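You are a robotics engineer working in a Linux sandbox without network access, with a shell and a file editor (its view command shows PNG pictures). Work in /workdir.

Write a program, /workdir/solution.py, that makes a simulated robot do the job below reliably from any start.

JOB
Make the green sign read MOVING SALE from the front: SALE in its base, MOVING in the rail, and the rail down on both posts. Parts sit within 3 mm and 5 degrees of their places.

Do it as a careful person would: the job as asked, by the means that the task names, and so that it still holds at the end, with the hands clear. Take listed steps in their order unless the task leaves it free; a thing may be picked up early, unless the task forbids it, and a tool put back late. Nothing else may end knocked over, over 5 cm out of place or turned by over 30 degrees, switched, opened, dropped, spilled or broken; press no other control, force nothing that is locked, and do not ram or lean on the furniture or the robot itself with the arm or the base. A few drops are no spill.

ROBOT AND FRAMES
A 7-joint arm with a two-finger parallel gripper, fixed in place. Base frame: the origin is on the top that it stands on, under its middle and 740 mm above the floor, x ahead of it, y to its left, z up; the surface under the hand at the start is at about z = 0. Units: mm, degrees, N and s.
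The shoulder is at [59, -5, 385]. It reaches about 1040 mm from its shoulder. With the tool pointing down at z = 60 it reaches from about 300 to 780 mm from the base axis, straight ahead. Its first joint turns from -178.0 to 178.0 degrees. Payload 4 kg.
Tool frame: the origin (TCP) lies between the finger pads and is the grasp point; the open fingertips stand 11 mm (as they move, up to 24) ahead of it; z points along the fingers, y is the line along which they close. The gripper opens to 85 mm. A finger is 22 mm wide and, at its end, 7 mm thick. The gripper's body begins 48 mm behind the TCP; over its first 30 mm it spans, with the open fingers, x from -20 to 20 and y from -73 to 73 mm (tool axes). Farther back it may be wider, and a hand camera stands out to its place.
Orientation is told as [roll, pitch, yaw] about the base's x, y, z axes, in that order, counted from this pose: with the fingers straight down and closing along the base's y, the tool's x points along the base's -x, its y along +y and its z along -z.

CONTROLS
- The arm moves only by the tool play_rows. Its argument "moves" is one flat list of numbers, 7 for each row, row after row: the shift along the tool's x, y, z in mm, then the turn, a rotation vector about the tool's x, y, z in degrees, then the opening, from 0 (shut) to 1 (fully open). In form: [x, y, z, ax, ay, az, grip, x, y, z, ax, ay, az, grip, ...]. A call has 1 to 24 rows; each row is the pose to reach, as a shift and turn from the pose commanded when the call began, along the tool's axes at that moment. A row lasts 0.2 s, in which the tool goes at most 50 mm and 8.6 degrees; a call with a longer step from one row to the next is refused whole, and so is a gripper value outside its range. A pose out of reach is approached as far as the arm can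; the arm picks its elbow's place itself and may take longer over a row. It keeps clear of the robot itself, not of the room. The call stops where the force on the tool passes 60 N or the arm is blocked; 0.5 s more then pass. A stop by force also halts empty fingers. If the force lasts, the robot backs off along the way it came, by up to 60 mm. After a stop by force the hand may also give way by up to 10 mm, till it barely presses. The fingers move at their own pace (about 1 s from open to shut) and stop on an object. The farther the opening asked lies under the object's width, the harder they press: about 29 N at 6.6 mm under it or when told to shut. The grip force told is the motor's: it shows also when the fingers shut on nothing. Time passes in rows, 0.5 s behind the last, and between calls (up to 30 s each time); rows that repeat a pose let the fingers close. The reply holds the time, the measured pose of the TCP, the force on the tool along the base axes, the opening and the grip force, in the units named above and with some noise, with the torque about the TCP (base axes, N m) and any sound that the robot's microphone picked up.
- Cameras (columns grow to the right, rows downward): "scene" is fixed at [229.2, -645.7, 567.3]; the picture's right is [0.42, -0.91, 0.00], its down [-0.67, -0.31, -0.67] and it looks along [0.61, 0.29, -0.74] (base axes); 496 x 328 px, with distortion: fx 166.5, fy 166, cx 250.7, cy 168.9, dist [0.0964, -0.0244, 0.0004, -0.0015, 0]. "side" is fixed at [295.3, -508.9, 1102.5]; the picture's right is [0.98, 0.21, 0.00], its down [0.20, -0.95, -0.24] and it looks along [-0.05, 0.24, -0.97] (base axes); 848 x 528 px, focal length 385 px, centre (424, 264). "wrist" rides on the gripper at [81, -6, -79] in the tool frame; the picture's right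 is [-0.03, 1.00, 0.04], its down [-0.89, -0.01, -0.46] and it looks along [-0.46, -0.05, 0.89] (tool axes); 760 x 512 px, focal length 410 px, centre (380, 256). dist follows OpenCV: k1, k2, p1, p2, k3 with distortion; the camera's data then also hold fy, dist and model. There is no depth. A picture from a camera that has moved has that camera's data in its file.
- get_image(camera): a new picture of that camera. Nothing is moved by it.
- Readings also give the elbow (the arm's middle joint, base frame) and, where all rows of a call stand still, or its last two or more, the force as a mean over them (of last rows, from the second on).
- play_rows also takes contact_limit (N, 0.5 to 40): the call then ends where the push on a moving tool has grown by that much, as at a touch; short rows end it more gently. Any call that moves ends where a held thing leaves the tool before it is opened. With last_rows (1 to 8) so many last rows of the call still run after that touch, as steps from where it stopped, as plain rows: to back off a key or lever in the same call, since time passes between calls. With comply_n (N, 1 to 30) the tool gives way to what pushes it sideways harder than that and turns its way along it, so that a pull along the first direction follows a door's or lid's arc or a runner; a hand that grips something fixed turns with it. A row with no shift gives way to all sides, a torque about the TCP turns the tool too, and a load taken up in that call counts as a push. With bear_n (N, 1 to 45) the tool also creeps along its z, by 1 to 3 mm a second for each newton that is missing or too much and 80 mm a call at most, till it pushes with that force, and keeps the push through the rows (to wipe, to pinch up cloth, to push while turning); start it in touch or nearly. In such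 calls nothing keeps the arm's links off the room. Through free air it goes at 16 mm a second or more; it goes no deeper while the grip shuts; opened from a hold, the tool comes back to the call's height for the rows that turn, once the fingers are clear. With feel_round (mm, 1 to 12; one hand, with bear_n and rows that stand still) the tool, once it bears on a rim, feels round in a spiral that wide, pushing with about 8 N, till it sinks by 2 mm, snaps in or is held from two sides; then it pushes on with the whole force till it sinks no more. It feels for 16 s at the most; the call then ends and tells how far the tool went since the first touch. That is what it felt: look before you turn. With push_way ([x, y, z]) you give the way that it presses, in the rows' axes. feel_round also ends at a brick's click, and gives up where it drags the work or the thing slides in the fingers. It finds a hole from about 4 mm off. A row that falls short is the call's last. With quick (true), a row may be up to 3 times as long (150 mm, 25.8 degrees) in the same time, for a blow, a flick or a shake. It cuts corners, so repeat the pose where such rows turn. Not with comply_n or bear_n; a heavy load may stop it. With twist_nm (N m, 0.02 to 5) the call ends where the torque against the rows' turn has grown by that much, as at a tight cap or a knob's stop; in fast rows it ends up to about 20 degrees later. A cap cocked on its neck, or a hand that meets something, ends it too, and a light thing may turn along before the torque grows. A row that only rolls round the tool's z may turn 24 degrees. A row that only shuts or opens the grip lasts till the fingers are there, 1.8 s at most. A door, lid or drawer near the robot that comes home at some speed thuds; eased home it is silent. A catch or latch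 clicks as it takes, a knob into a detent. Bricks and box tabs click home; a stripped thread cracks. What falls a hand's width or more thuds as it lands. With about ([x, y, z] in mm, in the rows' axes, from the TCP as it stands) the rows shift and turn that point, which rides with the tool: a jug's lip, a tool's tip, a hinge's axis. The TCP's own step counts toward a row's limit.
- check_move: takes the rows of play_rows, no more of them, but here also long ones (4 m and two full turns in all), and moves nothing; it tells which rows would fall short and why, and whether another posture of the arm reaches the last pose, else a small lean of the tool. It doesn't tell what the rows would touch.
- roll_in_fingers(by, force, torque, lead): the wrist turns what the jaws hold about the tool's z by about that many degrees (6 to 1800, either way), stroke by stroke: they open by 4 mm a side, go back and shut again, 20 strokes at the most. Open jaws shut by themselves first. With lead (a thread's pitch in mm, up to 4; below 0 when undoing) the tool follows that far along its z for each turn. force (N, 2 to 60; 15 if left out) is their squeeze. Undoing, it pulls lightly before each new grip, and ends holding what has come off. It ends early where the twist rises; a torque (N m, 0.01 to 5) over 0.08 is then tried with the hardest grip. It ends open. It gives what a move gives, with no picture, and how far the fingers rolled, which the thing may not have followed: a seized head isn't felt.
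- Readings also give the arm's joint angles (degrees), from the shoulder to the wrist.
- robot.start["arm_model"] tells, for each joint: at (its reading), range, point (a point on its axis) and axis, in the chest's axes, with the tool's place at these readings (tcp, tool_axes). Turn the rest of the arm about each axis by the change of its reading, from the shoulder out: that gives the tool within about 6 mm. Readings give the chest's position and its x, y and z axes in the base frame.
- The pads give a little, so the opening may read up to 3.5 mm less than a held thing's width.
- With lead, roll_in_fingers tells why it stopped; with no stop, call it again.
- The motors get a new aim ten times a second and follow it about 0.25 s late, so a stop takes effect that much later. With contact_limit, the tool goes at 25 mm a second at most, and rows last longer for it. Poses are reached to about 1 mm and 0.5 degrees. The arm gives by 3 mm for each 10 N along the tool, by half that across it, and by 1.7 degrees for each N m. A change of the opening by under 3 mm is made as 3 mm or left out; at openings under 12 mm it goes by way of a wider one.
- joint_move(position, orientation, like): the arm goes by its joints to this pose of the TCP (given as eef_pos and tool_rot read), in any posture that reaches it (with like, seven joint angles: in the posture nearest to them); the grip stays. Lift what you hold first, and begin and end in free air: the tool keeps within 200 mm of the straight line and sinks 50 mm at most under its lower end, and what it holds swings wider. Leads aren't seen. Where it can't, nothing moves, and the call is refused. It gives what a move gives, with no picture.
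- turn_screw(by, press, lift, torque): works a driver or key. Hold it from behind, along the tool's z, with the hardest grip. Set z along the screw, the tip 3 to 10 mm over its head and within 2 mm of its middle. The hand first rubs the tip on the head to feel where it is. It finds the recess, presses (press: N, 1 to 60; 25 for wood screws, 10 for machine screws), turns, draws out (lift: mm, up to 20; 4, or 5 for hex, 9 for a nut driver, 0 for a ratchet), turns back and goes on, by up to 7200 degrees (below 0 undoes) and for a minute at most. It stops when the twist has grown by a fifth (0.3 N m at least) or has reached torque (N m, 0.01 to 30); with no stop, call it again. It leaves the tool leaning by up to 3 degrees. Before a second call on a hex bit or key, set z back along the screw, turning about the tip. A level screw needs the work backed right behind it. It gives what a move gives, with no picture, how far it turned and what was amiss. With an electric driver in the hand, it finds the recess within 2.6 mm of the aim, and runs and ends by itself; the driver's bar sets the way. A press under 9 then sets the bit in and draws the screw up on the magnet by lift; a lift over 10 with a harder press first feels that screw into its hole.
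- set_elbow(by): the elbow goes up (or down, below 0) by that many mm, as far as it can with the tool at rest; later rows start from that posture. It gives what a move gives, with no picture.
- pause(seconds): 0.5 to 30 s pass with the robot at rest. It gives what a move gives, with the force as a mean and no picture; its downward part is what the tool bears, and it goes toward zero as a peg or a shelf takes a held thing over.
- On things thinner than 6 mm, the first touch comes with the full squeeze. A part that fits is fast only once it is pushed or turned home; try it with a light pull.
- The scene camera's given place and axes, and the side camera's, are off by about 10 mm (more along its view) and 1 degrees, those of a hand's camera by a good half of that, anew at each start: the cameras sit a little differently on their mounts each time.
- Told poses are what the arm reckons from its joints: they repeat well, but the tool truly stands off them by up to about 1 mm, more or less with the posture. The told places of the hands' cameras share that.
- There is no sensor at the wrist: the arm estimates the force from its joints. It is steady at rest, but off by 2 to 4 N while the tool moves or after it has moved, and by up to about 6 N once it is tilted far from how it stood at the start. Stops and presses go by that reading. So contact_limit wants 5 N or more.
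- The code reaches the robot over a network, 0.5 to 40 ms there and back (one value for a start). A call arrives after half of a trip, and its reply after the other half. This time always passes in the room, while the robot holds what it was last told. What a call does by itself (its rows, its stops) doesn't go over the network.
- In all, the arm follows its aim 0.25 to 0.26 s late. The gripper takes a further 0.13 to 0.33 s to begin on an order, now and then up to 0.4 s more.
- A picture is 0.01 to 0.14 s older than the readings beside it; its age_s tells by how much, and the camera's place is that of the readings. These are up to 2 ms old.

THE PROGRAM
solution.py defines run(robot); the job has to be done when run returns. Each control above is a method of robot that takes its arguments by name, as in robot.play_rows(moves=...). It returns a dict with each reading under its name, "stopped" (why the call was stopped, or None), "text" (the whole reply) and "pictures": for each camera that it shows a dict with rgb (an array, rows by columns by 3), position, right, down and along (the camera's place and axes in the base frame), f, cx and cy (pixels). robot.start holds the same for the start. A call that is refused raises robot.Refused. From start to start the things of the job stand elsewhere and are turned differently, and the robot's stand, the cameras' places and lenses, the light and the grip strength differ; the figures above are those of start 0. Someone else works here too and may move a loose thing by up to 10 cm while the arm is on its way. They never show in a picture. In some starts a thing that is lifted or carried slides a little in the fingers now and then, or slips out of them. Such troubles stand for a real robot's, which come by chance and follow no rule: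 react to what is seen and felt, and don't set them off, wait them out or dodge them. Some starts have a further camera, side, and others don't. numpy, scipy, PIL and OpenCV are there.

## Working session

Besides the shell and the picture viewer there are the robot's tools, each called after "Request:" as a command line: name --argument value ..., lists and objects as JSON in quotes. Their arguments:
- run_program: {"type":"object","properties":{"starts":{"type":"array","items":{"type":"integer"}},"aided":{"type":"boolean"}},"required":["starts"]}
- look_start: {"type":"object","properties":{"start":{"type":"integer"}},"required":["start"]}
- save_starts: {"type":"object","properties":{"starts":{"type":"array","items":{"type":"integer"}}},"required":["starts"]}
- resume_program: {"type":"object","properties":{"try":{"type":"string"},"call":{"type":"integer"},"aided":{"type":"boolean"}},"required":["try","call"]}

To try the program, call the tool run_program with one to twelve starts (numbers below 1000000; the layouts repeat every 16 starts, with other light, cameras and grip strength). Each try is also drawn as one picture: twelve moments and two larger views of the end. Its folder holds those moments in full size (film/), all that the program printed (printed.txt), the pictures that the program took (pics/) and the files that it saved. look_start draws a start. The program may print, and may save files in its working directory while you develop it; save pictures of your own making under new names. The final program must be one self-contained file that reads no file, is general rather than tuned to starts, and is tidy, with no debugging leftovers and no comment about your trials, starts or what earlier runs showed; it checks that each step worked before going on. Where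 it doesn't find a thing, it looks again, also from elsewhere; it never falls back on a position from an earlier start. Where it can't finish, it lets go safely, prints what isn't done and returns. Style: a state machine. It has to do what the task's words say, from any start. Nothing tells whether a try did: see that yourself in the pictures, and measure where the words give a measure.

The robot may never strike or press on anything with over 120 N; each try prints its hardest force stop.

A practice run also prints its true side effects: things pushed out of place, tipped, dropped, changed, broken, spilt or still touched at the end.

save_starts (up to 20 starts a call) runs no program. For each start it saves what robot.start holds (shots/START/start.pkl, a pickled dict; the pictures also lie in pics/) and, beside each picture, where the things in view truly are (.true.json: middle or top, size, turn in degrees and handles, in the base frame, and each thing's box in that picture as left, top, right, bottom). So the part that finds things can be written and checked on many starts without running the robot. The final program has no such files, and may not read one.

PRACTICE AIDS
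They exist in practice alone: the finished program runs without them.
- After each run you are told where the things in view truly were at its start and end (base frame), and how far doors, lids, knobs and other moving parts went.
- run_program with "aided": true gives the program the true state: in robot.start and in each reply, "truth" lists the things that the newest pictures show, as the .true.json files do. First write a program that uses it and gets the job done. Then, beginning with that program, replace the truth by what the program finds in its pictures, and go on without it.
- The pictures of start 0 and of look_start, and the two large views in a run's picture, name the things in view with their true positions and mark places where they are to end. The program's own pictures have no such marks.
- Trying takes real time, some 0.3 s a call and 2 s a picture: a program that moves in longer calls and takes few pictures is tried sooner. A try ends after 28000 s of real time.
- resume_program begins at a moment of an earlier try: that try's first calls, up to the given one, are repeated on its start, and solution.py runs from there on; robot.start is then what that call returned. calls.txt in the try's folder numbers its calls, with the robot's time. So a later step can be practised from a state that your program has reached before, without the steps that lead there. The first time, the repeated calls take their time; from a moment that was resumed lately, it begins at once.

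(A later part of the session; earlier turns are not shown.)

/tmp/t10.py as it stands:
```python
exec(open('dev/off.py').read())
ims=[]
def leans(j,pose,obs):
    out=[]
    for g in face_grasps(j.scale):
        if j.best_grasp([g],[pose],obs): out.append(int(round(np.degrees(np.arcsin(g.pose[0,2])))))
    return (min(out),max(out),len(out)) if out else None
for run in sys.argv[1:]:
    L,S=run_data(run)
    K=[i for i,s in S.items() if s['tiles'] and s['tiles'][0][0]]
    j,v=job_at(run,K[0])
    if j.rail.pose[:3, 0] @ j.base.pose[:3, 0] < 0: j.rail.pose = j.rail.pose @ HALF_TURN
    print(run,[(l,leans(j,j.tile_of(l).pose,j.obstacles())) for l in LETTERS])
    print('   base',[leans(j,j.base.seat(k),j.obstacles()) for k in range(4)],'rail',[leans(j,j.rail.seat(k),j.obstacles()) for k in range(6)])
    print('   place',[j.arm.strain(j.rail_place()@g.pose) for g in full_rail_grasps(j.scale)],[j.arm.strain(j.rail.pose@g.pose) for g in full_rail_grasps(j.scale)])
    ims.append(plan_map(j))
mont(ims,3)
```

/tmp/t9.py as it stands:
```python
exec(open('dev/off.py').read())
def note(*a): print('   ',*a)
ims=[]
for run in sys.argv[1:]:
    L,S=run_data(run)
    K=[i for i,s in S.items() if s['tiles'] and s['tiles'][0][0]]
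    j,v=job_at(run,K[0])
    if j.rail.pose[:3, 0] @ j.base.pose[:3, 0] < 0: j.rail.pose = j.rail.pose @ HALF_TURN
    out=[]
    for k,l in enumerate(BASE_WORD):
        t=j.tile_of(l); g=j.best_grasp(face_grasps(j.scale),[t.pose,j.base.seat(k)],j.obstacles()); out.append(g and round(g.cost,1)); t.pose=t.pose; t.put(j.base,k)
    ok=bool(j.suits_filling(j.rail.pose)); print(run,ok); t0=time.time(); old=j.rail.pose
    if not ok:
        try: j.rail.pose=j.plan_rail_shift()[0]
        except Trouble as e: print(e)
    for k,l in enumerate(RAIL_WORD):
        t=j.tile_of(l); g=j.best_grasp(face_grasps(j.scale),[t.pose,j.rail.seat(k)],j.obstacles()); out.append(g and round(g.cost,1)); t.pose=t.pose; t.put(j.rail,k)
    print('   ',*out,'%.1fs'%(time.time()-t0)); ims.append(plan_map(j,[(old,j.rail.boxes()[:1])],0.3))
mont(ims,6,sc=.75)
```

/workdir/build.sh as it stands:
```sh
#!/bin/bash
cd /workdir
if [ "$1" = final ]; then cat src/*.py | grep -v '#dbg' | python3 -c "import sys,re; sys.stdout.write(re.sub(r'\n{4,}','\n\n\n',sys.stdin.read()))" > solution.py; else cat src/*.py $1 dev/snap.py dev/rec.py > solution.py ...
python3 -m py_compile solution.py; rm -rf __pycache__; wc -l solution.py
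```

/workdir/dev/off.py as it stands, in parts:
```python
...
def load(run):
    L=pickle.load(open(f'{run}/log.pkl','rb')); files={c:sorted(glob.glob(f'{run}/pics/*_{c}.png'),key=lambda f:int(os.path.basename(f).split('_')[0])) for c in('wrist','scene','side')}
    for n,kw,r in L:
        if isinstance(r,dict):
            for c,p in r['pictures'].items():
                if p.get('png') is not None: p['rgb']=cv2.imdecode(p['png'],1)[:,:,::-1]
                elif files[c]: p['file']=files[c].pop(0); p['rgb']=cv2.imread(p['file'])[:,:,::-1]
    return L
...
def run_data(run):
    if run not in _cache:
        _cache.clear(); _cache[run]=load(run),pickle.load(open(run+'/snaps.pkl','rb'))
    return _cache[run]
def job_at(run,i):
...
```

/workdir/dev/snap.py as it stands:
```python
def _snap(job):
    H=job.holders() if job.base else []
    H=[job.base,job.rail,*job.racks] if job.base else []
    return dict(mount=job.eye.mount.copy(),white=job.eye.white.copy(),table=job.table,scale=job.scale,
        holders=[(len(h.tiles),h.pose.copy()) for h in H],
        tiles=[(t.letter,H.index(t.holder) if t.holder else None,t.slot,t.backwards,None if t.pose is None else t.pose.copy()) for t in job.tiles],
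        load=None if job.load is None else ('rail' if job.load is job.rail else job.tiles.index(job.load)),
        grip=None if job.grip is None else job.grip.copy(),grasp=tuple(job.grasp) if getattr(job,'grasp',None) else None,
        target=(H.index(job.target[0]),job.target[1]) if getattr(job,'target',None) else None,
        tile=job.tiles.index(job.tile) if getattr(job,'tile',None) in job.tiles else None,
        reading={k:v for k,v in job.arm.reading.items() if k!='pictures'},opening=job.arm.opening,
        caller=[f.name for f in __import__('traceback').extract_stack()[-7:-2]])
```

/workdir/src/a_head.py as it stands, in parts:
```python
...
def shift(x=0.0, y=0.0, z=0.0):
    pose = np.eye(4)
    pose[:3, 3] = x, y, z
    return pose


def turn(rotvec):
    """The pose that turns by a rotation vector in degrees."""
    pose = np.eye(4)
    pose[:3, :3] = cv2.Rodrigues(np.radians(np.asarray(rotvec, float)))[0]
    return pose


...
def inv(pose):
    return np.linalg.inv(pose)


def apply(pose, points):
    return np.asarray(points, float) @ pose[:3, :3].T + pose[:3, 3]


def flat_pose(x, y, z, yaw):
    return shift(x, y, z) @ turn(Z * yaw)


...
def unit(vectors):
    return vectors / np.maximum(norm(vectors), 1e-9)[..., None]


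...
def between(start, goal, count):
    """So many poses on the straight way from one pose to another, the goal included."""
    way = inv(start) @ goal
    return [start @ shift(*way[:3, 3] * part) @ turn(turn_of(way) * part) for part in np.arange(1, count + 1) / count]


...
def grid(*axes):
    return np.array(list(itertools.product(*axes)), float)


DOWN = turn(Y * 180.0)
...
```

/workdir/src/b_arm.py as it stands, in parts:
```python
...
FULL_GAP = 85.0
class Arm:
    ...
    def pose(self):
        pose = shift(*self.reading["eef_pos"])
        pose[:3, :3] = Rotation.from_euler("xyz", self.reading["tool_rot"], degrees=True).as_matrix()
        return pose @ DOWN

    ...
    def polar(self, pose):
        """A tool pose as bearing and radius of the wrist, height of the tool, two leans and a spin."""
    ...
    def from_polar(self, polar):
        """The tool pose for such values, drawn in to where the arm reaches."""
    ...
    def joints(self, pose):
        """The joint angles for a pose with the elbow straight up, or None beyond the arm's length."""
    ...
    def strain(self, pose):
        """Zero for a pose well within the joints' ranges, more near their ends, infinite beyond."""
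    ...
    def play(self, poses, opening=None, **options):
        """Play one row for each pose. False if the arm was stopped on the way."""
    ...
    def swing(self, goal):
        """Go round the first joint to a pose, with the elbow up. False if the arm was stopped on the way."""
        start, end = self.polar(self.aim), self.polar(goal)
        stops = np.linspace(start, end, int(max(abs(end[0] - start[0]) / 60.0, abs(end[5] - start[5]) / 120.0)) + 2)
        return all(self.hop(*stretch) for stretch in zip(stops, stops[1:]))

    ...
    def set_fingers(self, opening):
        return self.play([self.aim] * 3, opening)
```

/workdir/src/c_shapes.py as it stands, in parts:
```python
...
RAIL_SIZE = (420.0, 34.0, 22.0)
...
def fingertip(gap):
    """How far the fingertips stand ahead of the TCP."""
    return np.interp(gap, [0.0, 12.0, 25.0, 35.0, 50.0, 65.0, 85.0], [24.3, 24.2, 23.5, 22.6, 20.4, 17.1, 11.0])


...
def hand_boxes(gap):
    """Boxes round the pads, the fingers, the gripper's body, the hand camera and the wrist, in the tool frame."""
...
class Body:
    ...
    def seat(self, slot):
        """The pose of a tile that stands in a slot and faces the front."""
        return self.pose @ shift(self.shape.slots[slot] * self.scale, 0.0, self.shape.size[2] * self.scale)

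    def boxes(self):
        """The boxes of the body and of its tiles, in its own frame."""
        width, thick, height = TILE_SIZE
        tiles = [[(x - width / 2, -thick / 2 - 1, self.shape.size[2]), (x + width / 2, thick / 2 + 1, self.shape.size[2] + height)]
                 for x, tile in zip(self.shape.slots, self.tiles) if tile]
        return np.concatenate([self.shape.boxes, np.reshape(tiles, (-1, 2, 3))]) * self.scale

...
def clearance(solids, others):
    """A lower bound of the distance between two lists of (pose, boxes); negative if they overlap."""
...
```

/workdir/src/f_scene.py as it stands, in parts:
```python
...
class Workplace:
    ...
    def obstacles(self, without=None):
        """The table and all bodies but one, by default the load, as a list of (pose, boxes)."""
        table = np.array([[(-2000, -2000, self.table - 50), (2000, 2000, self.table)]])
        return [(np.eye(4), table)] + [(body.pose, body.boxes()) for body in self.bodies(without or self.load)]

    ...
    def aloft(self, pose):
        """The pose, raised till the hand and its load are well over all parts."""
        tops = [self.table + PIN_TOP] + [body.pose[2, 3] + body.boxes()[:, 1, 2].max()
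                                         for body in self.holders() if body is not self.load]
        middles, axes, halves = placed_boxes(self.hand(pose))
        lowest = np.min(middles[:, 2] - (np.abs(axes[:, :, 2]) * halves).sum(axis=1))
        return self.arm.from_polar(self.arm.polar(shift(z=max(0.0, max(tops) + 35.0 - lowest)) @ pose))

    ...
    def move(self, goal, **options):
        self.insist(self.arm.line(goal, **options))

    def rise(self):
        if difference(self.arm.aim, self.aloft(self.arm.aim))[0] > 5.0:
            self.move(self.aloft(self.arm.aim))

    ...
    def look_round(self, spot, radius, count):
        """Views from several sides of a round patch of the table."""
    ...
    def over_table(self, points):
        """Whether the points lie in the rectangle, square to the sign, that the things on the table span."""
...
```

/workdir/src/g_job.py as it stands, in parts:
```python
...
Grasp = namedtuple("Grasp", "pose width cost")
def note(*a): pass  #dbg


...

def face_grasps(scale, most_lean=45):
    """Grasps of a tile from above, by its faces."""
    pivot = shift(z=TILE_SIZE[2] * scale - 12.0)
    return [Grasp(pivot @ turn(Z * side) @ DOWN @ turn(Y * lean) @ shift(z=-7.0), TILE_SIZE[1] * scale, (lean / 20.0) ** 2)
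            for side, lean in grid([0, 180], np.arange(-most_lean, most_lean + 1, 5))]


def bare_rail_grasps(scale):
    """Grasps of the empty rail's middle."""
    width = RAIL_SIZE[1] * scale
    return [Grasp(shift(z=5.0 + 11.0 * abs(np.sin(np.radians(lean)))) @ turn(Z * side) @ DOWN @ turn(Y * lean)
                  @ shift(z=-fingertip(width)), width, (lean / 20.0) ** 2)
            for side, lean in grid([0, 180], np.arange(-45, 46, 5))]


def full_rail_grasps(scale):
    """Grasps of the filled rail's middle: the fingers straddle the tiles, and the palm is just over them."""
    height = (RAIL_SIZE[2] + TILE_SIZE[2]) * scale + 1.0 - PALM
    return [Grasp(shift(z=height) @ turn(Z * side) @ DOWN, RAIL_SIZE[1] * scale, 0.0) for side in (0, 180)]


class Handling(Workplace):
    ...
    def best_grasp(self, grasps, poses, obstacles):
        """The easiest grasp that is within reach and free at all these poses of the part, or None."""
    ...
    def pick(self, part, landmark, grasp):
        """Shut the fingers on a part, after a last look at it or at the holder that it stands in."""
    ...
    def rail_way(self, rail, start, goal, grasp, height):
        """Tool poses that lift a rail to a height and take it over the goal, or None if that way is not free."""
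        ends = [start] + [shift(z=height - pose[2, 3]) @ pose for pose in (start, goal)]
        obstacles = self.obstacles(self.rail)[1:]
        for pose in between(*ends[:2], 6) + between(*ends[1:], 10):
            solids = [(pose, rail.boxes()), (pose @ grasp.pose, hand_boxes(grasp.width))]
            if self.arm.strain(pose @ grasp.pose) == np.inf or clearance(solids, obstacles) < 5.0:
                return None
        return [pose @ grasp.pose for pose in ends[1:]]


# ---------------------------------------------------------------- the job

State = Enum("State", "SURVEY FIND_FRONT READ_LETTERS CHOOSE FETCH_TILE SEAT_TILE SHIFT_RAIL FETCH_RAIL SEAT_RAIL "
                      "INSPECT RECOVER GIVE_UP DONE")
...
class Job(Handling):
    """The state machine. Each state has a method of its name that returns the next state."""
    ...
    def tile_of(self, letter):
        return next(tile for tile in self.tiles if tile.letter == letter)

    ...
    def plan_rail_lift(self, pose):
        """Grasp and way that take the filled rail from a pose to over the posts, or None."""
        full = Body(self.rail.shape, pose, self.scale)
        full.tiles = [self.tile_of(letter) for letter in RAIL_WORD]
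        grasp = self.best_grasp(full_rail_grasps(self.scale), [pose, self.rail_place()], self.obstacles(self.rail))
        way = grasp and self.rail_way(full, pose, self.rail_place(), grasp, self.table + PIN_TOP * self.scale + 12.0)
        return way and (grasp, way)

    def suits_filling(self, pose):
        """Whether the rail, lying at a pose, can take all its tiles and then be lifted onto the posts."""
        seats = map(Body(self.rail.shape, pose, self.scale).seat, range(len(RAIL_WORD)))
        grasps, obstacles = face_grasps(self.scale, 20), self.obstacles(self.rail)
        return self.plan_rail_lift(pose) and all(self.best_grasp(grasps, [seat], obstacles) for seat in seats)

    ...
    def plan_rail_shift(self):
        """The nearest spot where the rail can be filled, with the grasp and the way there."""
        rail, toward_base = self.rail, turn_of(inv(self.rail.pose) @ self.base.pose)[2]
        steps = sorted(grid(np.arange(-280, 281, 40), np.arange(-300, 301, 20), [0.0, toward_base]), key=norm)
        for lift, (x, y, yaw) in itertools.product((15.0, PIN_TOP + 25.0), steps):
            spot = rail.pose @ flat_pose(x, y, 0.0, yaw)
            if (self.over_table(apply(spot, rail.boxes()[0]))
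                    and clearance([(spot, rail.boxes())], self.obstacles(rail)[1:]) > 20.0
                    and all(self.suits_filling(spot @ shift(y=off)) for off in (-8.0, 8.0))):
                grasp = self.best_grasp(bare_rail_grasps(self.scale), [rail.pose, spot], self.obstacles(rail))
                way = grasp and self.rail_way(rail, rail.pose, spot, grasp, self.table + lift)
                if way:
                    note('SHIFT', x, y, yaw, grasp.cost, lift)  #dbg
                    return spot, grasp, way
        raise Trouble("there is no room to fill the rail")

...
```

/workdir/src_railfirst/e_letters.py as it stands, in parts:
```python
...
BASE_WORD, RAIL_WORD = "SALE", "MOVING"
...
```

View /workdir/m.png

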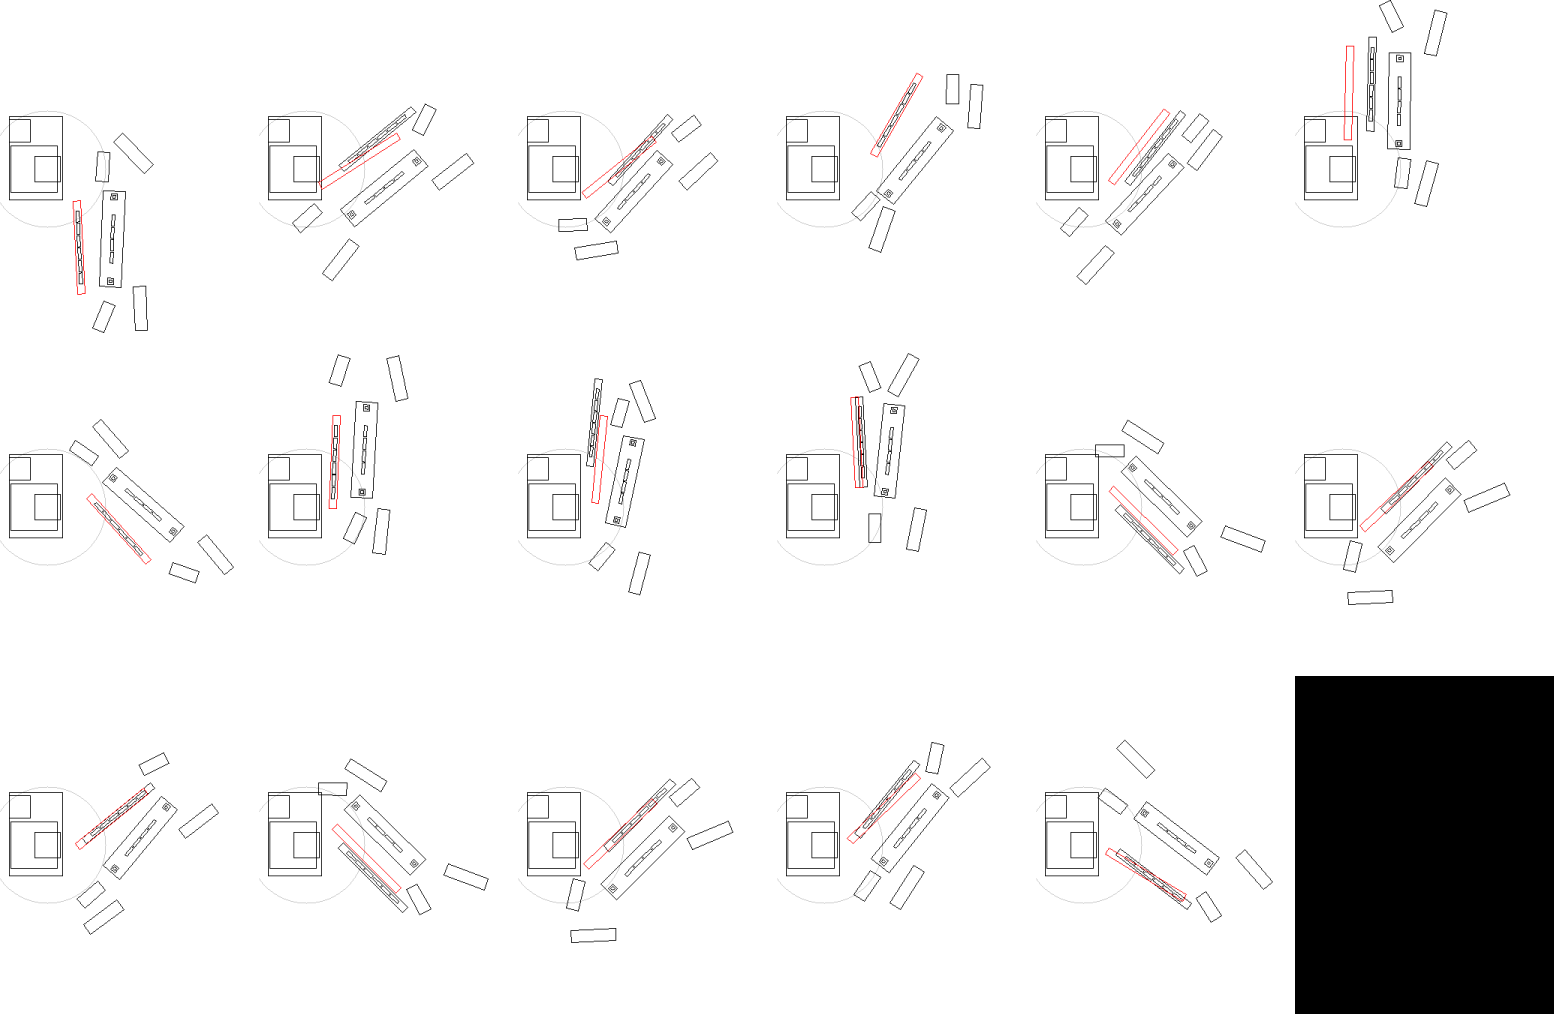

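```bash
cd /workdir && python3 - <<'E'
p='src/g_job.py'; s=open(p).read()
a=s.index("def bare_rail_grasps"); b=s.index("def full_rail_grasps")
s=s[:a]+'''def bare_rail_grasps(scale):
    """Grasps of the empty rail at or near its middle."""
    width = RAIL_SIZE[1] * scale
    return [Grasp(shift(x, 0.0, 5.0) @ turn(Z * side) @ on_fingertips(width, lean), width, (lean / 20.0) ** 2 + (x / 30.0) ** 2)
            for side, lean, x in grid([0, 180], np.arange(-45, 46, 5), np.arange(-90, 91, 30))]


'''+s[b:]
s=s.replace('''def face_grasps(''','''def on_fingertips(width, lean):
    """The leaning tool pose whose fingertips reach down to z = 0, with their middle over the origin."""
    return shift(z=11.0 * abs(np.sin(np.radians(lean)))) @ DOWN @ turn(Y * lean) @ shift(z=-fingertip(width))


def face_grasps(''',1)
open(p,'w').write(s)
E
python3 /tmp/t9.py runs/014_start13; python3 /tmp/t10.py runs/013_start{10,4} runs/014_start20; grep TILE runs/013_start{10,4}/notes.txt | cut -c1-200; tail -4 runs/013_start10/notes.txt
```

```text
runs/014_start13 False
there is no room to fill the rail
    0.1 0.0 0.1 3.1 0.1 0.8 None None None None 3.0s
runs/013_start10 [('S', (-45, -10, 16)), ('A', (-45, 45, 38)), ('L', (40, 45, 2)), ('E', (-35, 15, 22)), ('M', (-45, 45, 34)), ('O', (-30, 35, 10)), ('V', (-35, 25, 26)), ('I', (25, 45, 6)), ('N', (-45, 0, 20)), ('G', (-45, 45, 34))]
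   base [(-45, 15, 24), (-45, 20, 28), (-45, 20, 23), (-35, 25, 20)] rail [(-45, -20, 6), (-45, -10, 8), (-45, -5, 9), (-45, 0, 10), (-45, 5, 12), (-35, 10, 11)]
   place [0.0, 0.0] [inf, inf]
runs/013_start4 [('S', (-35, 0, 16)), ('A', (-45, 45, 38)), ('L', (10, 35, 6)), ('E', (-35, 30, 28)), ('M', (-45, 45, 34)), ('O', (0, 20, 10)), ('V', (-30, 40, 30)), ('I', (-40, -15, 9)), ('N', (-30, 10, 18)), ('G', (-45, 45, 34))]
   base [(-45, 35, 27), (-45, 35, 27), (-45, 45, 22), (-35, 20, 18)] rail [(-45, -25, 7), (-45, -15, 8), (-45, -5, 15), (-45, 0, 20), (-45, 5, 22), (-45, 10, 23)]
   place [0.0, 0.0] [inf, inf]
runs/014_start20 [('S', (-35, 0, 16)), ('A', (-45, 45, 38)), ('L', (10, 35, 6)), ('E', (-35, 30, 28)), ('M', (-45, 45, 34)), ('O', (0, 20, 10)), ('V', (-30, 40, 30)), ('I', (-40, -15, 9)), ('N', (-30, 10, 18)), ('G', (-45, 45, 34))]
   base [(-45, 35, 27), (-45, 35, 27), (-45, 45, 22), (-35, 20, 18)] rail [(-45, -25, 7), (-45, -15, 8), (-45, -5, 14), (-45, 0, 20), (-45, 5, 22), (-45, 10, 23)]
   place [0.0, 0.0] [inf, inf]
runs/013_start10/notes.txt:53 TILE S 101.2 [ -3.81  77.28   0.    33.06  12.22  59.47 129.93] [  4.04  47.11   0.   112.75 -18.53  32.83 -25.02] lean -15.0
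runs/013_start10/notes.txt:74 TILE A 137.8 [  58.77   48.32    0.    106.82    0.     24.85 -103.41] [  6.79  44.54   0.   116.73  -0.    18.73 135.5 ] lean -0.0
runs/013_start4/notes.txt:41 TILE S 75.7 [-10.55  69.77   0.    49.42   2.22  50.98 -11.23] [ 10.84  42.57   0.   127.94 -28.85  17.24 152.73] lean 10.0
runs/013_start4/notes.txt:63 TILE A 111.8 [ 53.64  45.9    0.   115.03  15.2   19.38  79.35] [  7.36  42.49   0.   125.07 -14.42  16.   -38.01] lean -5.0
runs/013_start4/notes.txt:84 TILE L 145.4 [ 56.2   44.47   0.   134.82 -54.41  15.4   -2.23] [ 15.29  43.27   0.   130.91  97.79  13.08  22.81] lean -15.0
runs/013_start4/notes.txt:105 TILE E 179.1 [-27.57  58.36   0.    77.03  -0.    44.61 -33.8 ] [ -1.49  44.64   0.   114.83   0.    20.53 136.9 ] lean -0.0
runs/013_start4/notes.txt:145 TILE M 252.9 [ 44.89  46.37   0.   113.21  14.46  19.92 -91.01] [ 23.88  24.17   0.   132.24 -10.72  25.82 121.25] lean 5.0
runs/013_start4/notes.txt:165 TILE O 289.0 [ 50.92  43.58   0.   130.87 -33.74  14.13 -17.99] [ 29.63  24.1    0.   134.12  27.48  21.23  80.27] lean -10.0
runs/013_start4/notes.txt:185 TILE V 327.4 [-23.69  53.78   0.    89.47  -0.    36.75 142.25] [ 11.31  26.8    0.   125.58   0.01  27.61 -55.86] lean -0.0
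runs/013_start4/notes.txt:205 TILE I 364.8 [-11.01  76.93   0.    33.38   3.    54.92 -10.91] [ -4.03  35.53   0.   109.08 -13.19  47.64 149.31] lean 15.0
  File "solution.py", line 780, in move
    raise Trouble(f"the arm was stopped ({self.arm.reading['stopped'] or 'out of reach'})")
<run_path>.Trouble: the arm was stopped (stopped in row 2: the held thing left the tool; the commanded pose is now the measured one)
```

```bash
cd /workdir && cat > /tmp/t11.py <<'E'
exec(open('dev/off.py').read())
run='runs/014_start13'
L,S=run_data(run)
K=[i for i,s in S.items() if s['tiles'] and s['tiles'][0][0]]
j,v=job_at(run,K[0]); rail=j.rail; print(rail.pose)
for g in bare_rail_grasps(j.scale):
    b=j.best_grasp([g],[rail.pose],j.obstacles(rail))
    if b and b.cost<7: print(g.pose[0,3].round(),np.degrees(np.arcsin(g.pose[0,2])).round(),round(b.cost,1),end='; ')
print()
for y in range(-60,61,20):
  for x in range(-280,-79,40):
    spot=rail.pose@flat_pose(x,y,0,0)
    g=j.best_grasp(bare_rail_grasps(j.scale), [rail.pose, spot], j.obstacles(rail))
    print(x,y,int(j.over_table(apply(spot, rail.boxes()[0]))),round(clearance([(spot, rail.boxes())], j.obstacles(rail)[1:])),int(bool(j.plan_rail_lift(spot))),int(bool(j.suits_filling(spot))),g and round(g.cost,1),g and int(bool(j.rail_way(rail,rail.pose,spot,g,j.table+15))),end=' | ')
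  print()
E
python3 /tmp/t11.py
```

```text
[[ -0.04   1.     0.   183.97]
 [ -1.    -0.04   0.   200.18]
 [  0.     0.     1.    -3.93]
 [  0.     0.     0.     1.  ]]
-45.0 40.0 5.0; -43.0 35.0 4.1; -71.0 30.0 6.2; -41.0 30.0 3.2; -70.0 25.0 5.6; -40.0 25.0 3.0; -68.0 20.0 5.0; -38.0 20.0 3.8; -66.0 15.0 4.6; -64.0 10.0 4.8; 
-280 -60 1 5 1 1 None None | -240 -60 1 5 0 0 3.8 0 | -200 -60 1 5 0 0 3.0 0 | -160 -60 1 5 0 0 3.0 0 | -120 -60 1 11 0 0 3.0 0 | -80 -60 1 -3 0 0 3.0 0 | 
-280 -40 1 -15 0 0 None None | -240 -40 1 -15 0 0 6.0 0 | -200 -40 1 -15 0 0 7.2 0 | -160 -40 1 -15 0 0 3.5 0 | -120 -40 1 19 0 0 3.0 0 | -80 -40 1 17 0 0 3.0 0 | 
-280 -20 1 -22 0 0 None None | -240 -20 1 -22 0 0 7.2 0 | -200 -20 1 -22 0 0 7.2 0 | -160 -20 1 -22 0 0 3.8 0 | -120 -20 1 15 1 0 3.0 0 | -80 -20 1 37 0 0 3.0 0 | 
-280 0 1 -22 0 0 None None | -240 0 1 -22 0 0 7.2 0 | -200 0 1 -22 0 0 7.2 0 | -160 0 1 -22 0 0 3.8 0 | -120 0 1 10 1 0 3.0 0 | -80 0 1 44 0 0 3.0 0 | 
-280 20 1 -22 0 0 None None | -240 20 1 -22 0 0 7.2 0 | -200 20 1 -22 0 0 7.2 0 | -160 20 1 -20 0 0 3.8 0 | -120 20 1 10 1 1 3.0 0 | -80 20 1 42 0 0 3.0 0 | 
-280 40 0 -22 0 0 None None | -240 40 1 -21 0 0 7.2 0 | -200 40 1 -11 0 0 11.0 0 | -160 40 1 0 0 0 None None | -120 40 1 10 0 0 None None | -80 40 1 22 0 0 None None | 
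-280 60 0 -7 0 0 None None | -240 60 1 -2 0 0 4.6 0 | -200 60 1 3 0 0 9.3 0 | -160 60 1 3 0 0 None None | -120 60 1 3 0 0 None None | -80 60 1 2 0 0 None None | 
```

```bash
cd /workdir && cat >> /tmp/t11.py <<'E'
spot=rail.pose@flat_pose(-100,20,0,0); g=j.best_grasp(bare_rail_grasps(j.scale), [rail.pose, spot], j.obstacles(rail))
for h in (15,164):
  ends = [rail.pose] + [shift(z=h) @ pose for pose in (rail.pose, spot)]
  for pose in between(*ends[:2], 6) + between(*ends[1:], 5):
    print(j.arm.joints(pose@g.pose), clearance([(pose, rail.boxes())],j.obstacles(rail)[1:]).round(), [clearance([(pose @ g.pose, b[None])],j.obstacles(rail)[1:]).round().item() for b in hand_boxes(g.width)])
E
python3 /tmp/t11.py | tail -22; python3 -c "
import pickle; m=pickle.load(open('/workdir/shots/0/start.pkl','rb'))['arm_model']; print(m['range'])"
```

```text
[ 70.45  55.91   0.   115.98  13.27  32.83   4.39] 42.0 [56.0, 47.0, 37.0, 21.0, 33.0, 24.0, 14.0, 4.0, 18.0, 14.0, 86.0, 54.0]
[ 70.45  55.53   0.   116.07  13.17  33.11   4.51] 39.0 [56.0, 47.0, 37.0, 24.0, 33.0, 24.0, 14.0, 4.0, 18.0, 16.0, 88.0, 54.0]
[ 70.45  55.16   0.   116.15  13.07  33.39   4.63] 37.0 [56.0, 47.0, 37.0, 26.0, 33.0, 24.0, 14.0, 4.0, 18.0, 19.0, 91.0, 54.0]
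[ 70.45  54.78   0.   116.24  12.97  33.68   4.75] 34.0 [56.0, 47.0, 37.0, 29.0, 33.0, 24.0, 14.0, 4.0, 18.0, 21.0, 93.0, 54.0]
[ 70.45  54.41   0.   116.32  12.87  33.96   4.87] 32.0 [56.0, 47.0, 37.0, 31.0, 33.0, 24.0, 14.0, 4.0, 18.0, 23.0, 95.0, 54.0]
[ 70.45  54.03   0.   116.4   12.77  34.25   4.99] 30.0 [56.0, 47.0, 37.0, 34.0, 33.0, 24.0, 14.0, 4.0, 18.0, 26.0, 96.0, 55.0]
[ 70.73  54.62   0.   112.5   11.6   37.49   6.08] 35.0 [52.0, 43.0, 34.0, 34.0, 38.0, 29.0, 23.0, 24.0, 32.0, 34.0, 78.0, 51.0]
[ 70.99  55.36   0.   108.53  10.66  40.68   6.97] 40.0 [48.0, 39.0, 30.0, 34.0, 43.0, 45.0, 43.0, 44.0, 51.0, 45.0, 67.0, 47.0]
[ 71.23  56.24   0.   104.46   9.89  43.84   7.72] 45.0 [44.0, 35.0, 26.0, 34.0, 61.0, 63.0, 63.0, 64.0, 51.0, 48.0, 59.0, 43.0]
[ 71.44  57.25   0.   100.28   9.24  46.98   8.35] 46.0 [40.0, 32.0, 22.0, 34.0, 79.0, 81.0, 83.0, 84.0, 51.0, 37.0, 58.0, 39.0]
[71.64 58.39  0.   95.97  8.69 50.12  8.9 ] 30.0 [37.0, 28.0, 22.0, 34.0, 78.0, 85.0, 80.0, 82.0, 51.0, 32.0, 58.0, 36.0]
[ 70.45  52.19   0.   116.73  12.3   35.73   5.56] 30.0 [56.0, 47.0, 38.0, 46.0, 33.0, 24.0, 14.0, 4.0, 18.0, 37.0, 102.0, 55.0]
[ 70.45  48.12   0.   117.22  11.35  39.23   6.77] 30.0 [56.0, 48.0, 61.0, 73.0, 32.0, 23.0, 14.0, 13.0, 31.0, 61.0, 113.0, 68.0]
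[ 70.45  44.1    0.   117.35  10.5   43.05   7.89] 30.0 [57.0, 66.0, 77.0, 80.0, 32.0, 23.0, 21.0, 37.0, 56.0, 86.0, 125.0, 74.0]
[ 70.45  40.18   0.   117.11   9.77  47.14   8.92] 30.0 [75.0, 82.0, 79.0, 83.0, 33.0, 25.0, 46.0, 62.0, 81.0, 111.0, 136.0, 90.0]
[ 70.45  36.4    0.   116.52   9.15  51.46   9.87] 30.0 [77.0, 85.0, 82.0, 87.0, 36.0, 43.0, 71.0, 87.0, 106.0, 134.0, 148.0, 91.0]
[ 70.45  32.79   0.   115.56   8.63  55.97  10.74] 43.0 [80.0, 87.0, 96.0, 112.0, 61.0, 69.0, 96.0, 112.0, 131.0, 134.0, 152.0, 99.0]
[ 70.73  34.42   0.   111.69   8.28  58.2   10.95] 48.0 [84.0, 92.0, 104.0, 120.0, 68.0, 76.0, 104.0, 120.0, 139.0, 139.0, 156.0, 95.0]
[ 70.99  36.11   0.   107.74   7.97  60.47  11.15] 53.0 [89.0, 97.0, 113.0, 129.0, 77.0, 85.0, 113.0, 129.0, 147.0, 129.0, 161.0, 91.0]
[ 71.23  37.85   0.   103.69   7.68  62.78  11.35] 56.0 [94.0, 102.0, 121.0, 133.0, 85.0, 93.0, 121.0, 134.0, 133.0, 111.0, 166.0, 87.0]
[71.44 39.65  0.   99.52  7.43 65.15 11.54] 56.0 [99.0, 107.0, 121.0, 115.0, 94.0, 102.0, 128.0, 123.0, 115.0, 110.0, 171.0, 84.0]
[71.64 41.52  0.   95.22  7.21 67.57 11.74] 56.0 [104.0, 108.0, 103.0, 96.0, 102.0, 110.0, 117.0, 120.0, 97.0, 110.0, 173.0, 80.0]
[[-175.0, 175.0], [-126.0, 126.0], [-175.0, 175.0], [2.0, 145.0], [-175.0, 175.0], [-117.0, 117.0], [-175.0, 175.0]]
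```

```bash
cd /workdir && python3 - <<'E'
p='src/g_job.py'; s=open(p).read()
a=s.index("        obstacles = self.obstacles(self.rail)[1:]\n        for pose in between"); b=s.index("        return [pose @ grasp.pose for pose in ends[1:]]")
s=s[:a]+'''        obstacles = self.obstacles(self.rail)[1:]

        def room(pose):
            return clearance([(pose, rail.boxes()), (pose @ grasp.pose, hand_boxes(grasp.width))], obstacles)

        margin = min(6.0, room(start) - 1.0)
        for pose in between(*ends[:2], 6) + between(*ends[1:], 12):
            if self.arm.strain(pose @ grasp.pose) == np.inf or room(pose) < margin:
                return None
'''+s[b:]
s=s.replace("steps = sorted(grid(np.arange(-280, 281, 40), np.arange(-300, 301, 20), [0.0, toward_base]), key=norm)","steps = sorted(grid(*[np.arange(-300, 301, 20)] * 2, [0.0, toward_base, -12.0, 12.0]), key=norm)").replace("self.obstacles(rail)[1:]) > 20.0","self.obstacles(rail)[1:]) > 15.0")
open(p,'w').write(s)
E
python3 /tmp/t9.py runs/014_start{0,1,3,5,9,11,12,13,14,15,20,22} runs/013_start{2,4,6,7,10}
```

```text
runs/014_start0 True
    0.5 0.0 2.0 0.1 0.9 3.4 0.1 1.1 0.0 0.1 0.1s
runs/014_start1 False
    SHIFT -120.0 -20.0 12.0 1.01033922975197 15.0
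    0.0 0.0 0.1 1.2 0.0 0.0 None 0.1 0.6 1.3 0.4s
runs/014_start3 False
    SHIFT -120.0 0.0 8.810167341969116 1.0568413812075983 15.0
    0.1 0.1 0.4 3.1 0.0 0.0 4.5 0.2 0.5 1.3 0.5s
runs/014_start5 True
    0.1 0.3 0.0 2.5 0.0 0.0 3.6 0.0 0.7 1.1 0.1s
runs/014_start9 False
    SHIFT -60.0 20.0 0.0 0.5957549501560602 15.0
    0.1 0.4 0.9 1.6 0.0 0.0 1.7 0.2 0.7 1.7 0.3s
runs/014_start11 False
    SHIFT -60.0 40.0 12.0 0.2286935334637679 15.0
    0.0 0.1 0.2 2.0 0.1 0.0 3.4 0.0 0.1 1.0 0.6s
runs/014_start12 True
    0.7 0.0 1.8 0.0 1.5 1.7 0.6 2.3 0.1 0.0 0.1s
runs/014_start13 False
    SHIFT -180.0 20.0 -12.0 3.1932227550065426 15.0
    0.1 0.0 0.1 3.1 0.0 1.3 None 0.1 0.3 None 1.1s
runs/014_start14 False
    SHIFT -100.0 0.0 0.0 0.7207632304857471 15.0
    0.1 0.3 0.8 4.5 0.0 0.4 1.8 0.1 0.4 1.1 0.4s
runs/014_start15 False
    SHIFT 0.0 20.0 0.0 0.2543802531548666 15.0
    0.0 0.0 0.1 1.3 0.1 0.0 2.6 0.2 0.7 3.1 0.3s
runs/014_start20 False
    SHIFT 80.0 0.0 -12.0 0.5702937477330629 15.0
    0.3 0.1 3.0 0.0 1.3 None 0.2 0.9 0.0 0.0 0.4s
runs/014_start22 False
    SHIFT -100.0 0.0 0.0 0.9858918323787208 15.0
    0.0 0.1 0.1 0.7 0.1 0.3 2.0 0.2 0.7 1.7 0.4s
runs/013_start2 False
    SHIFT -40.0 0.0 0.0 0.30631365118013165 15.0
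    0.0 0.0 0.0 1.0 0.0 0.7 1.6 0.2 0.6 1.2 0.3s
runs/013_start4 False
    SHIFT 80.0 0.0 -12.0 0.5685222128237714 15.0
    0.3 0.1 3.0 0.0 1.2 None 0.2 0.9 0.0 0.0 0.4s
runs/013_start6 False
    SHIFT -100.0 0.0 0.0 0.9410368791593542 15.0
    0.0 0.1 0.1 0.7 0.1 0.3 2.0 0.2 0.6 1.6 0.4s
runs/013_start7 False
    SHIFT -20.0 0.0 0.0 0.2645132149902125 15.0
    0.0 0.1 0.0 1.3 0.2 0.0 2.4 0.2 0.7 1.9 0.2s
runs/013_start10 False
    SHIFT 20.0 20.0 0.0 0.2863897611325071 15.0
    0.6 0.0 None 0.0 1.7 None 0.2 None 0.1 0.0 0.3s
```

```bash
cd /workdir && cat > dev/drop.py <<'E'


import random
_seat0=Job.seat_tile
def _choose(self):
    self.dropped=getattr(self,'dropped',[])
    for holder, word in ((self.base, BASE_WORD), (self.rail, RAIL_WORD)):
        for slot, letter in enumerate(word):
            if not holder.tiles[slot] and letter not in self.dropped:
                self.tile, self.target = self.tile_of(letter), (holder, slot)
                return State.FETCH_TILE
    return State.DONE
def _fetch(self):
    tile,(holder,slot)=self.tile,self.target
    self.dropped.append(tile.letter)
    grasp=self.best_grasp(face_grasps(self.scale),[tile.pose,holder.seat(slot)],self.obstacles())
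    self.drop=grasp is None or random.random()<(0.35 if holder is self.base else 0.8)
    grasp=grasp or self.best_grasp(face_grasps(self.scale),[tile.pose],self.obstacles())
    if grasp is None: return State.CHOOSE
    self.pick(tile,tile.holder,grasp)
    self.move(shift(z=20.0)@self.arm.aim,step=7.0)
    return State.SEAT_TILE
def _seat(self):
    if not self.drop: return _seat0(self)
    arm=self.arm; holder,slot=self.target
    self.rise()
    a,b=arm.polar(arm.aim),arm.polar(self.aloft(holder.seat(slot)@inv(self.grip)))
    b[1]=max(b[1],260)
    arm.swing(arm.from_polar(a+(b-a)*random.uniform(0.0,0.9)))
    way=unit(arm.from_polar(b)[:3,3]-arm.aim[:3,3])*random.uniform(3,22); p=arm.aim
    arm.play([shift(*way*k)@p for k in (1,2,3,4,4,4)],45.0)
    spot=arm.pose[:3,3]; self.load.pose=shift(z=-900); self.load=None
    arm.set_fingers(FULL_GAP)
    note('DROP',self.tile.letter,spot)
    note('VIEWS',len(self.look_round(spot,100.0,4)))
    return State.CHOOSE
def _recover(self):
    if self.load: self.load.pose=shift(z=-900); self.load=None
    self.arm.set_fingers(40.0); self.rise(); self.arm.set_fingers(85.0)
    return State.CHOOSE
Job.choose,Job.fetch_tile,Job.seat_tile,Job.recover=_choose,_fetch,_seat,_recover
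MOST_TROUBLES=6
FEEL_STEPS=FEEL_STEPS[:3]
E
./build.sh dev/drop.py
```

```text
1412 solution.py
```

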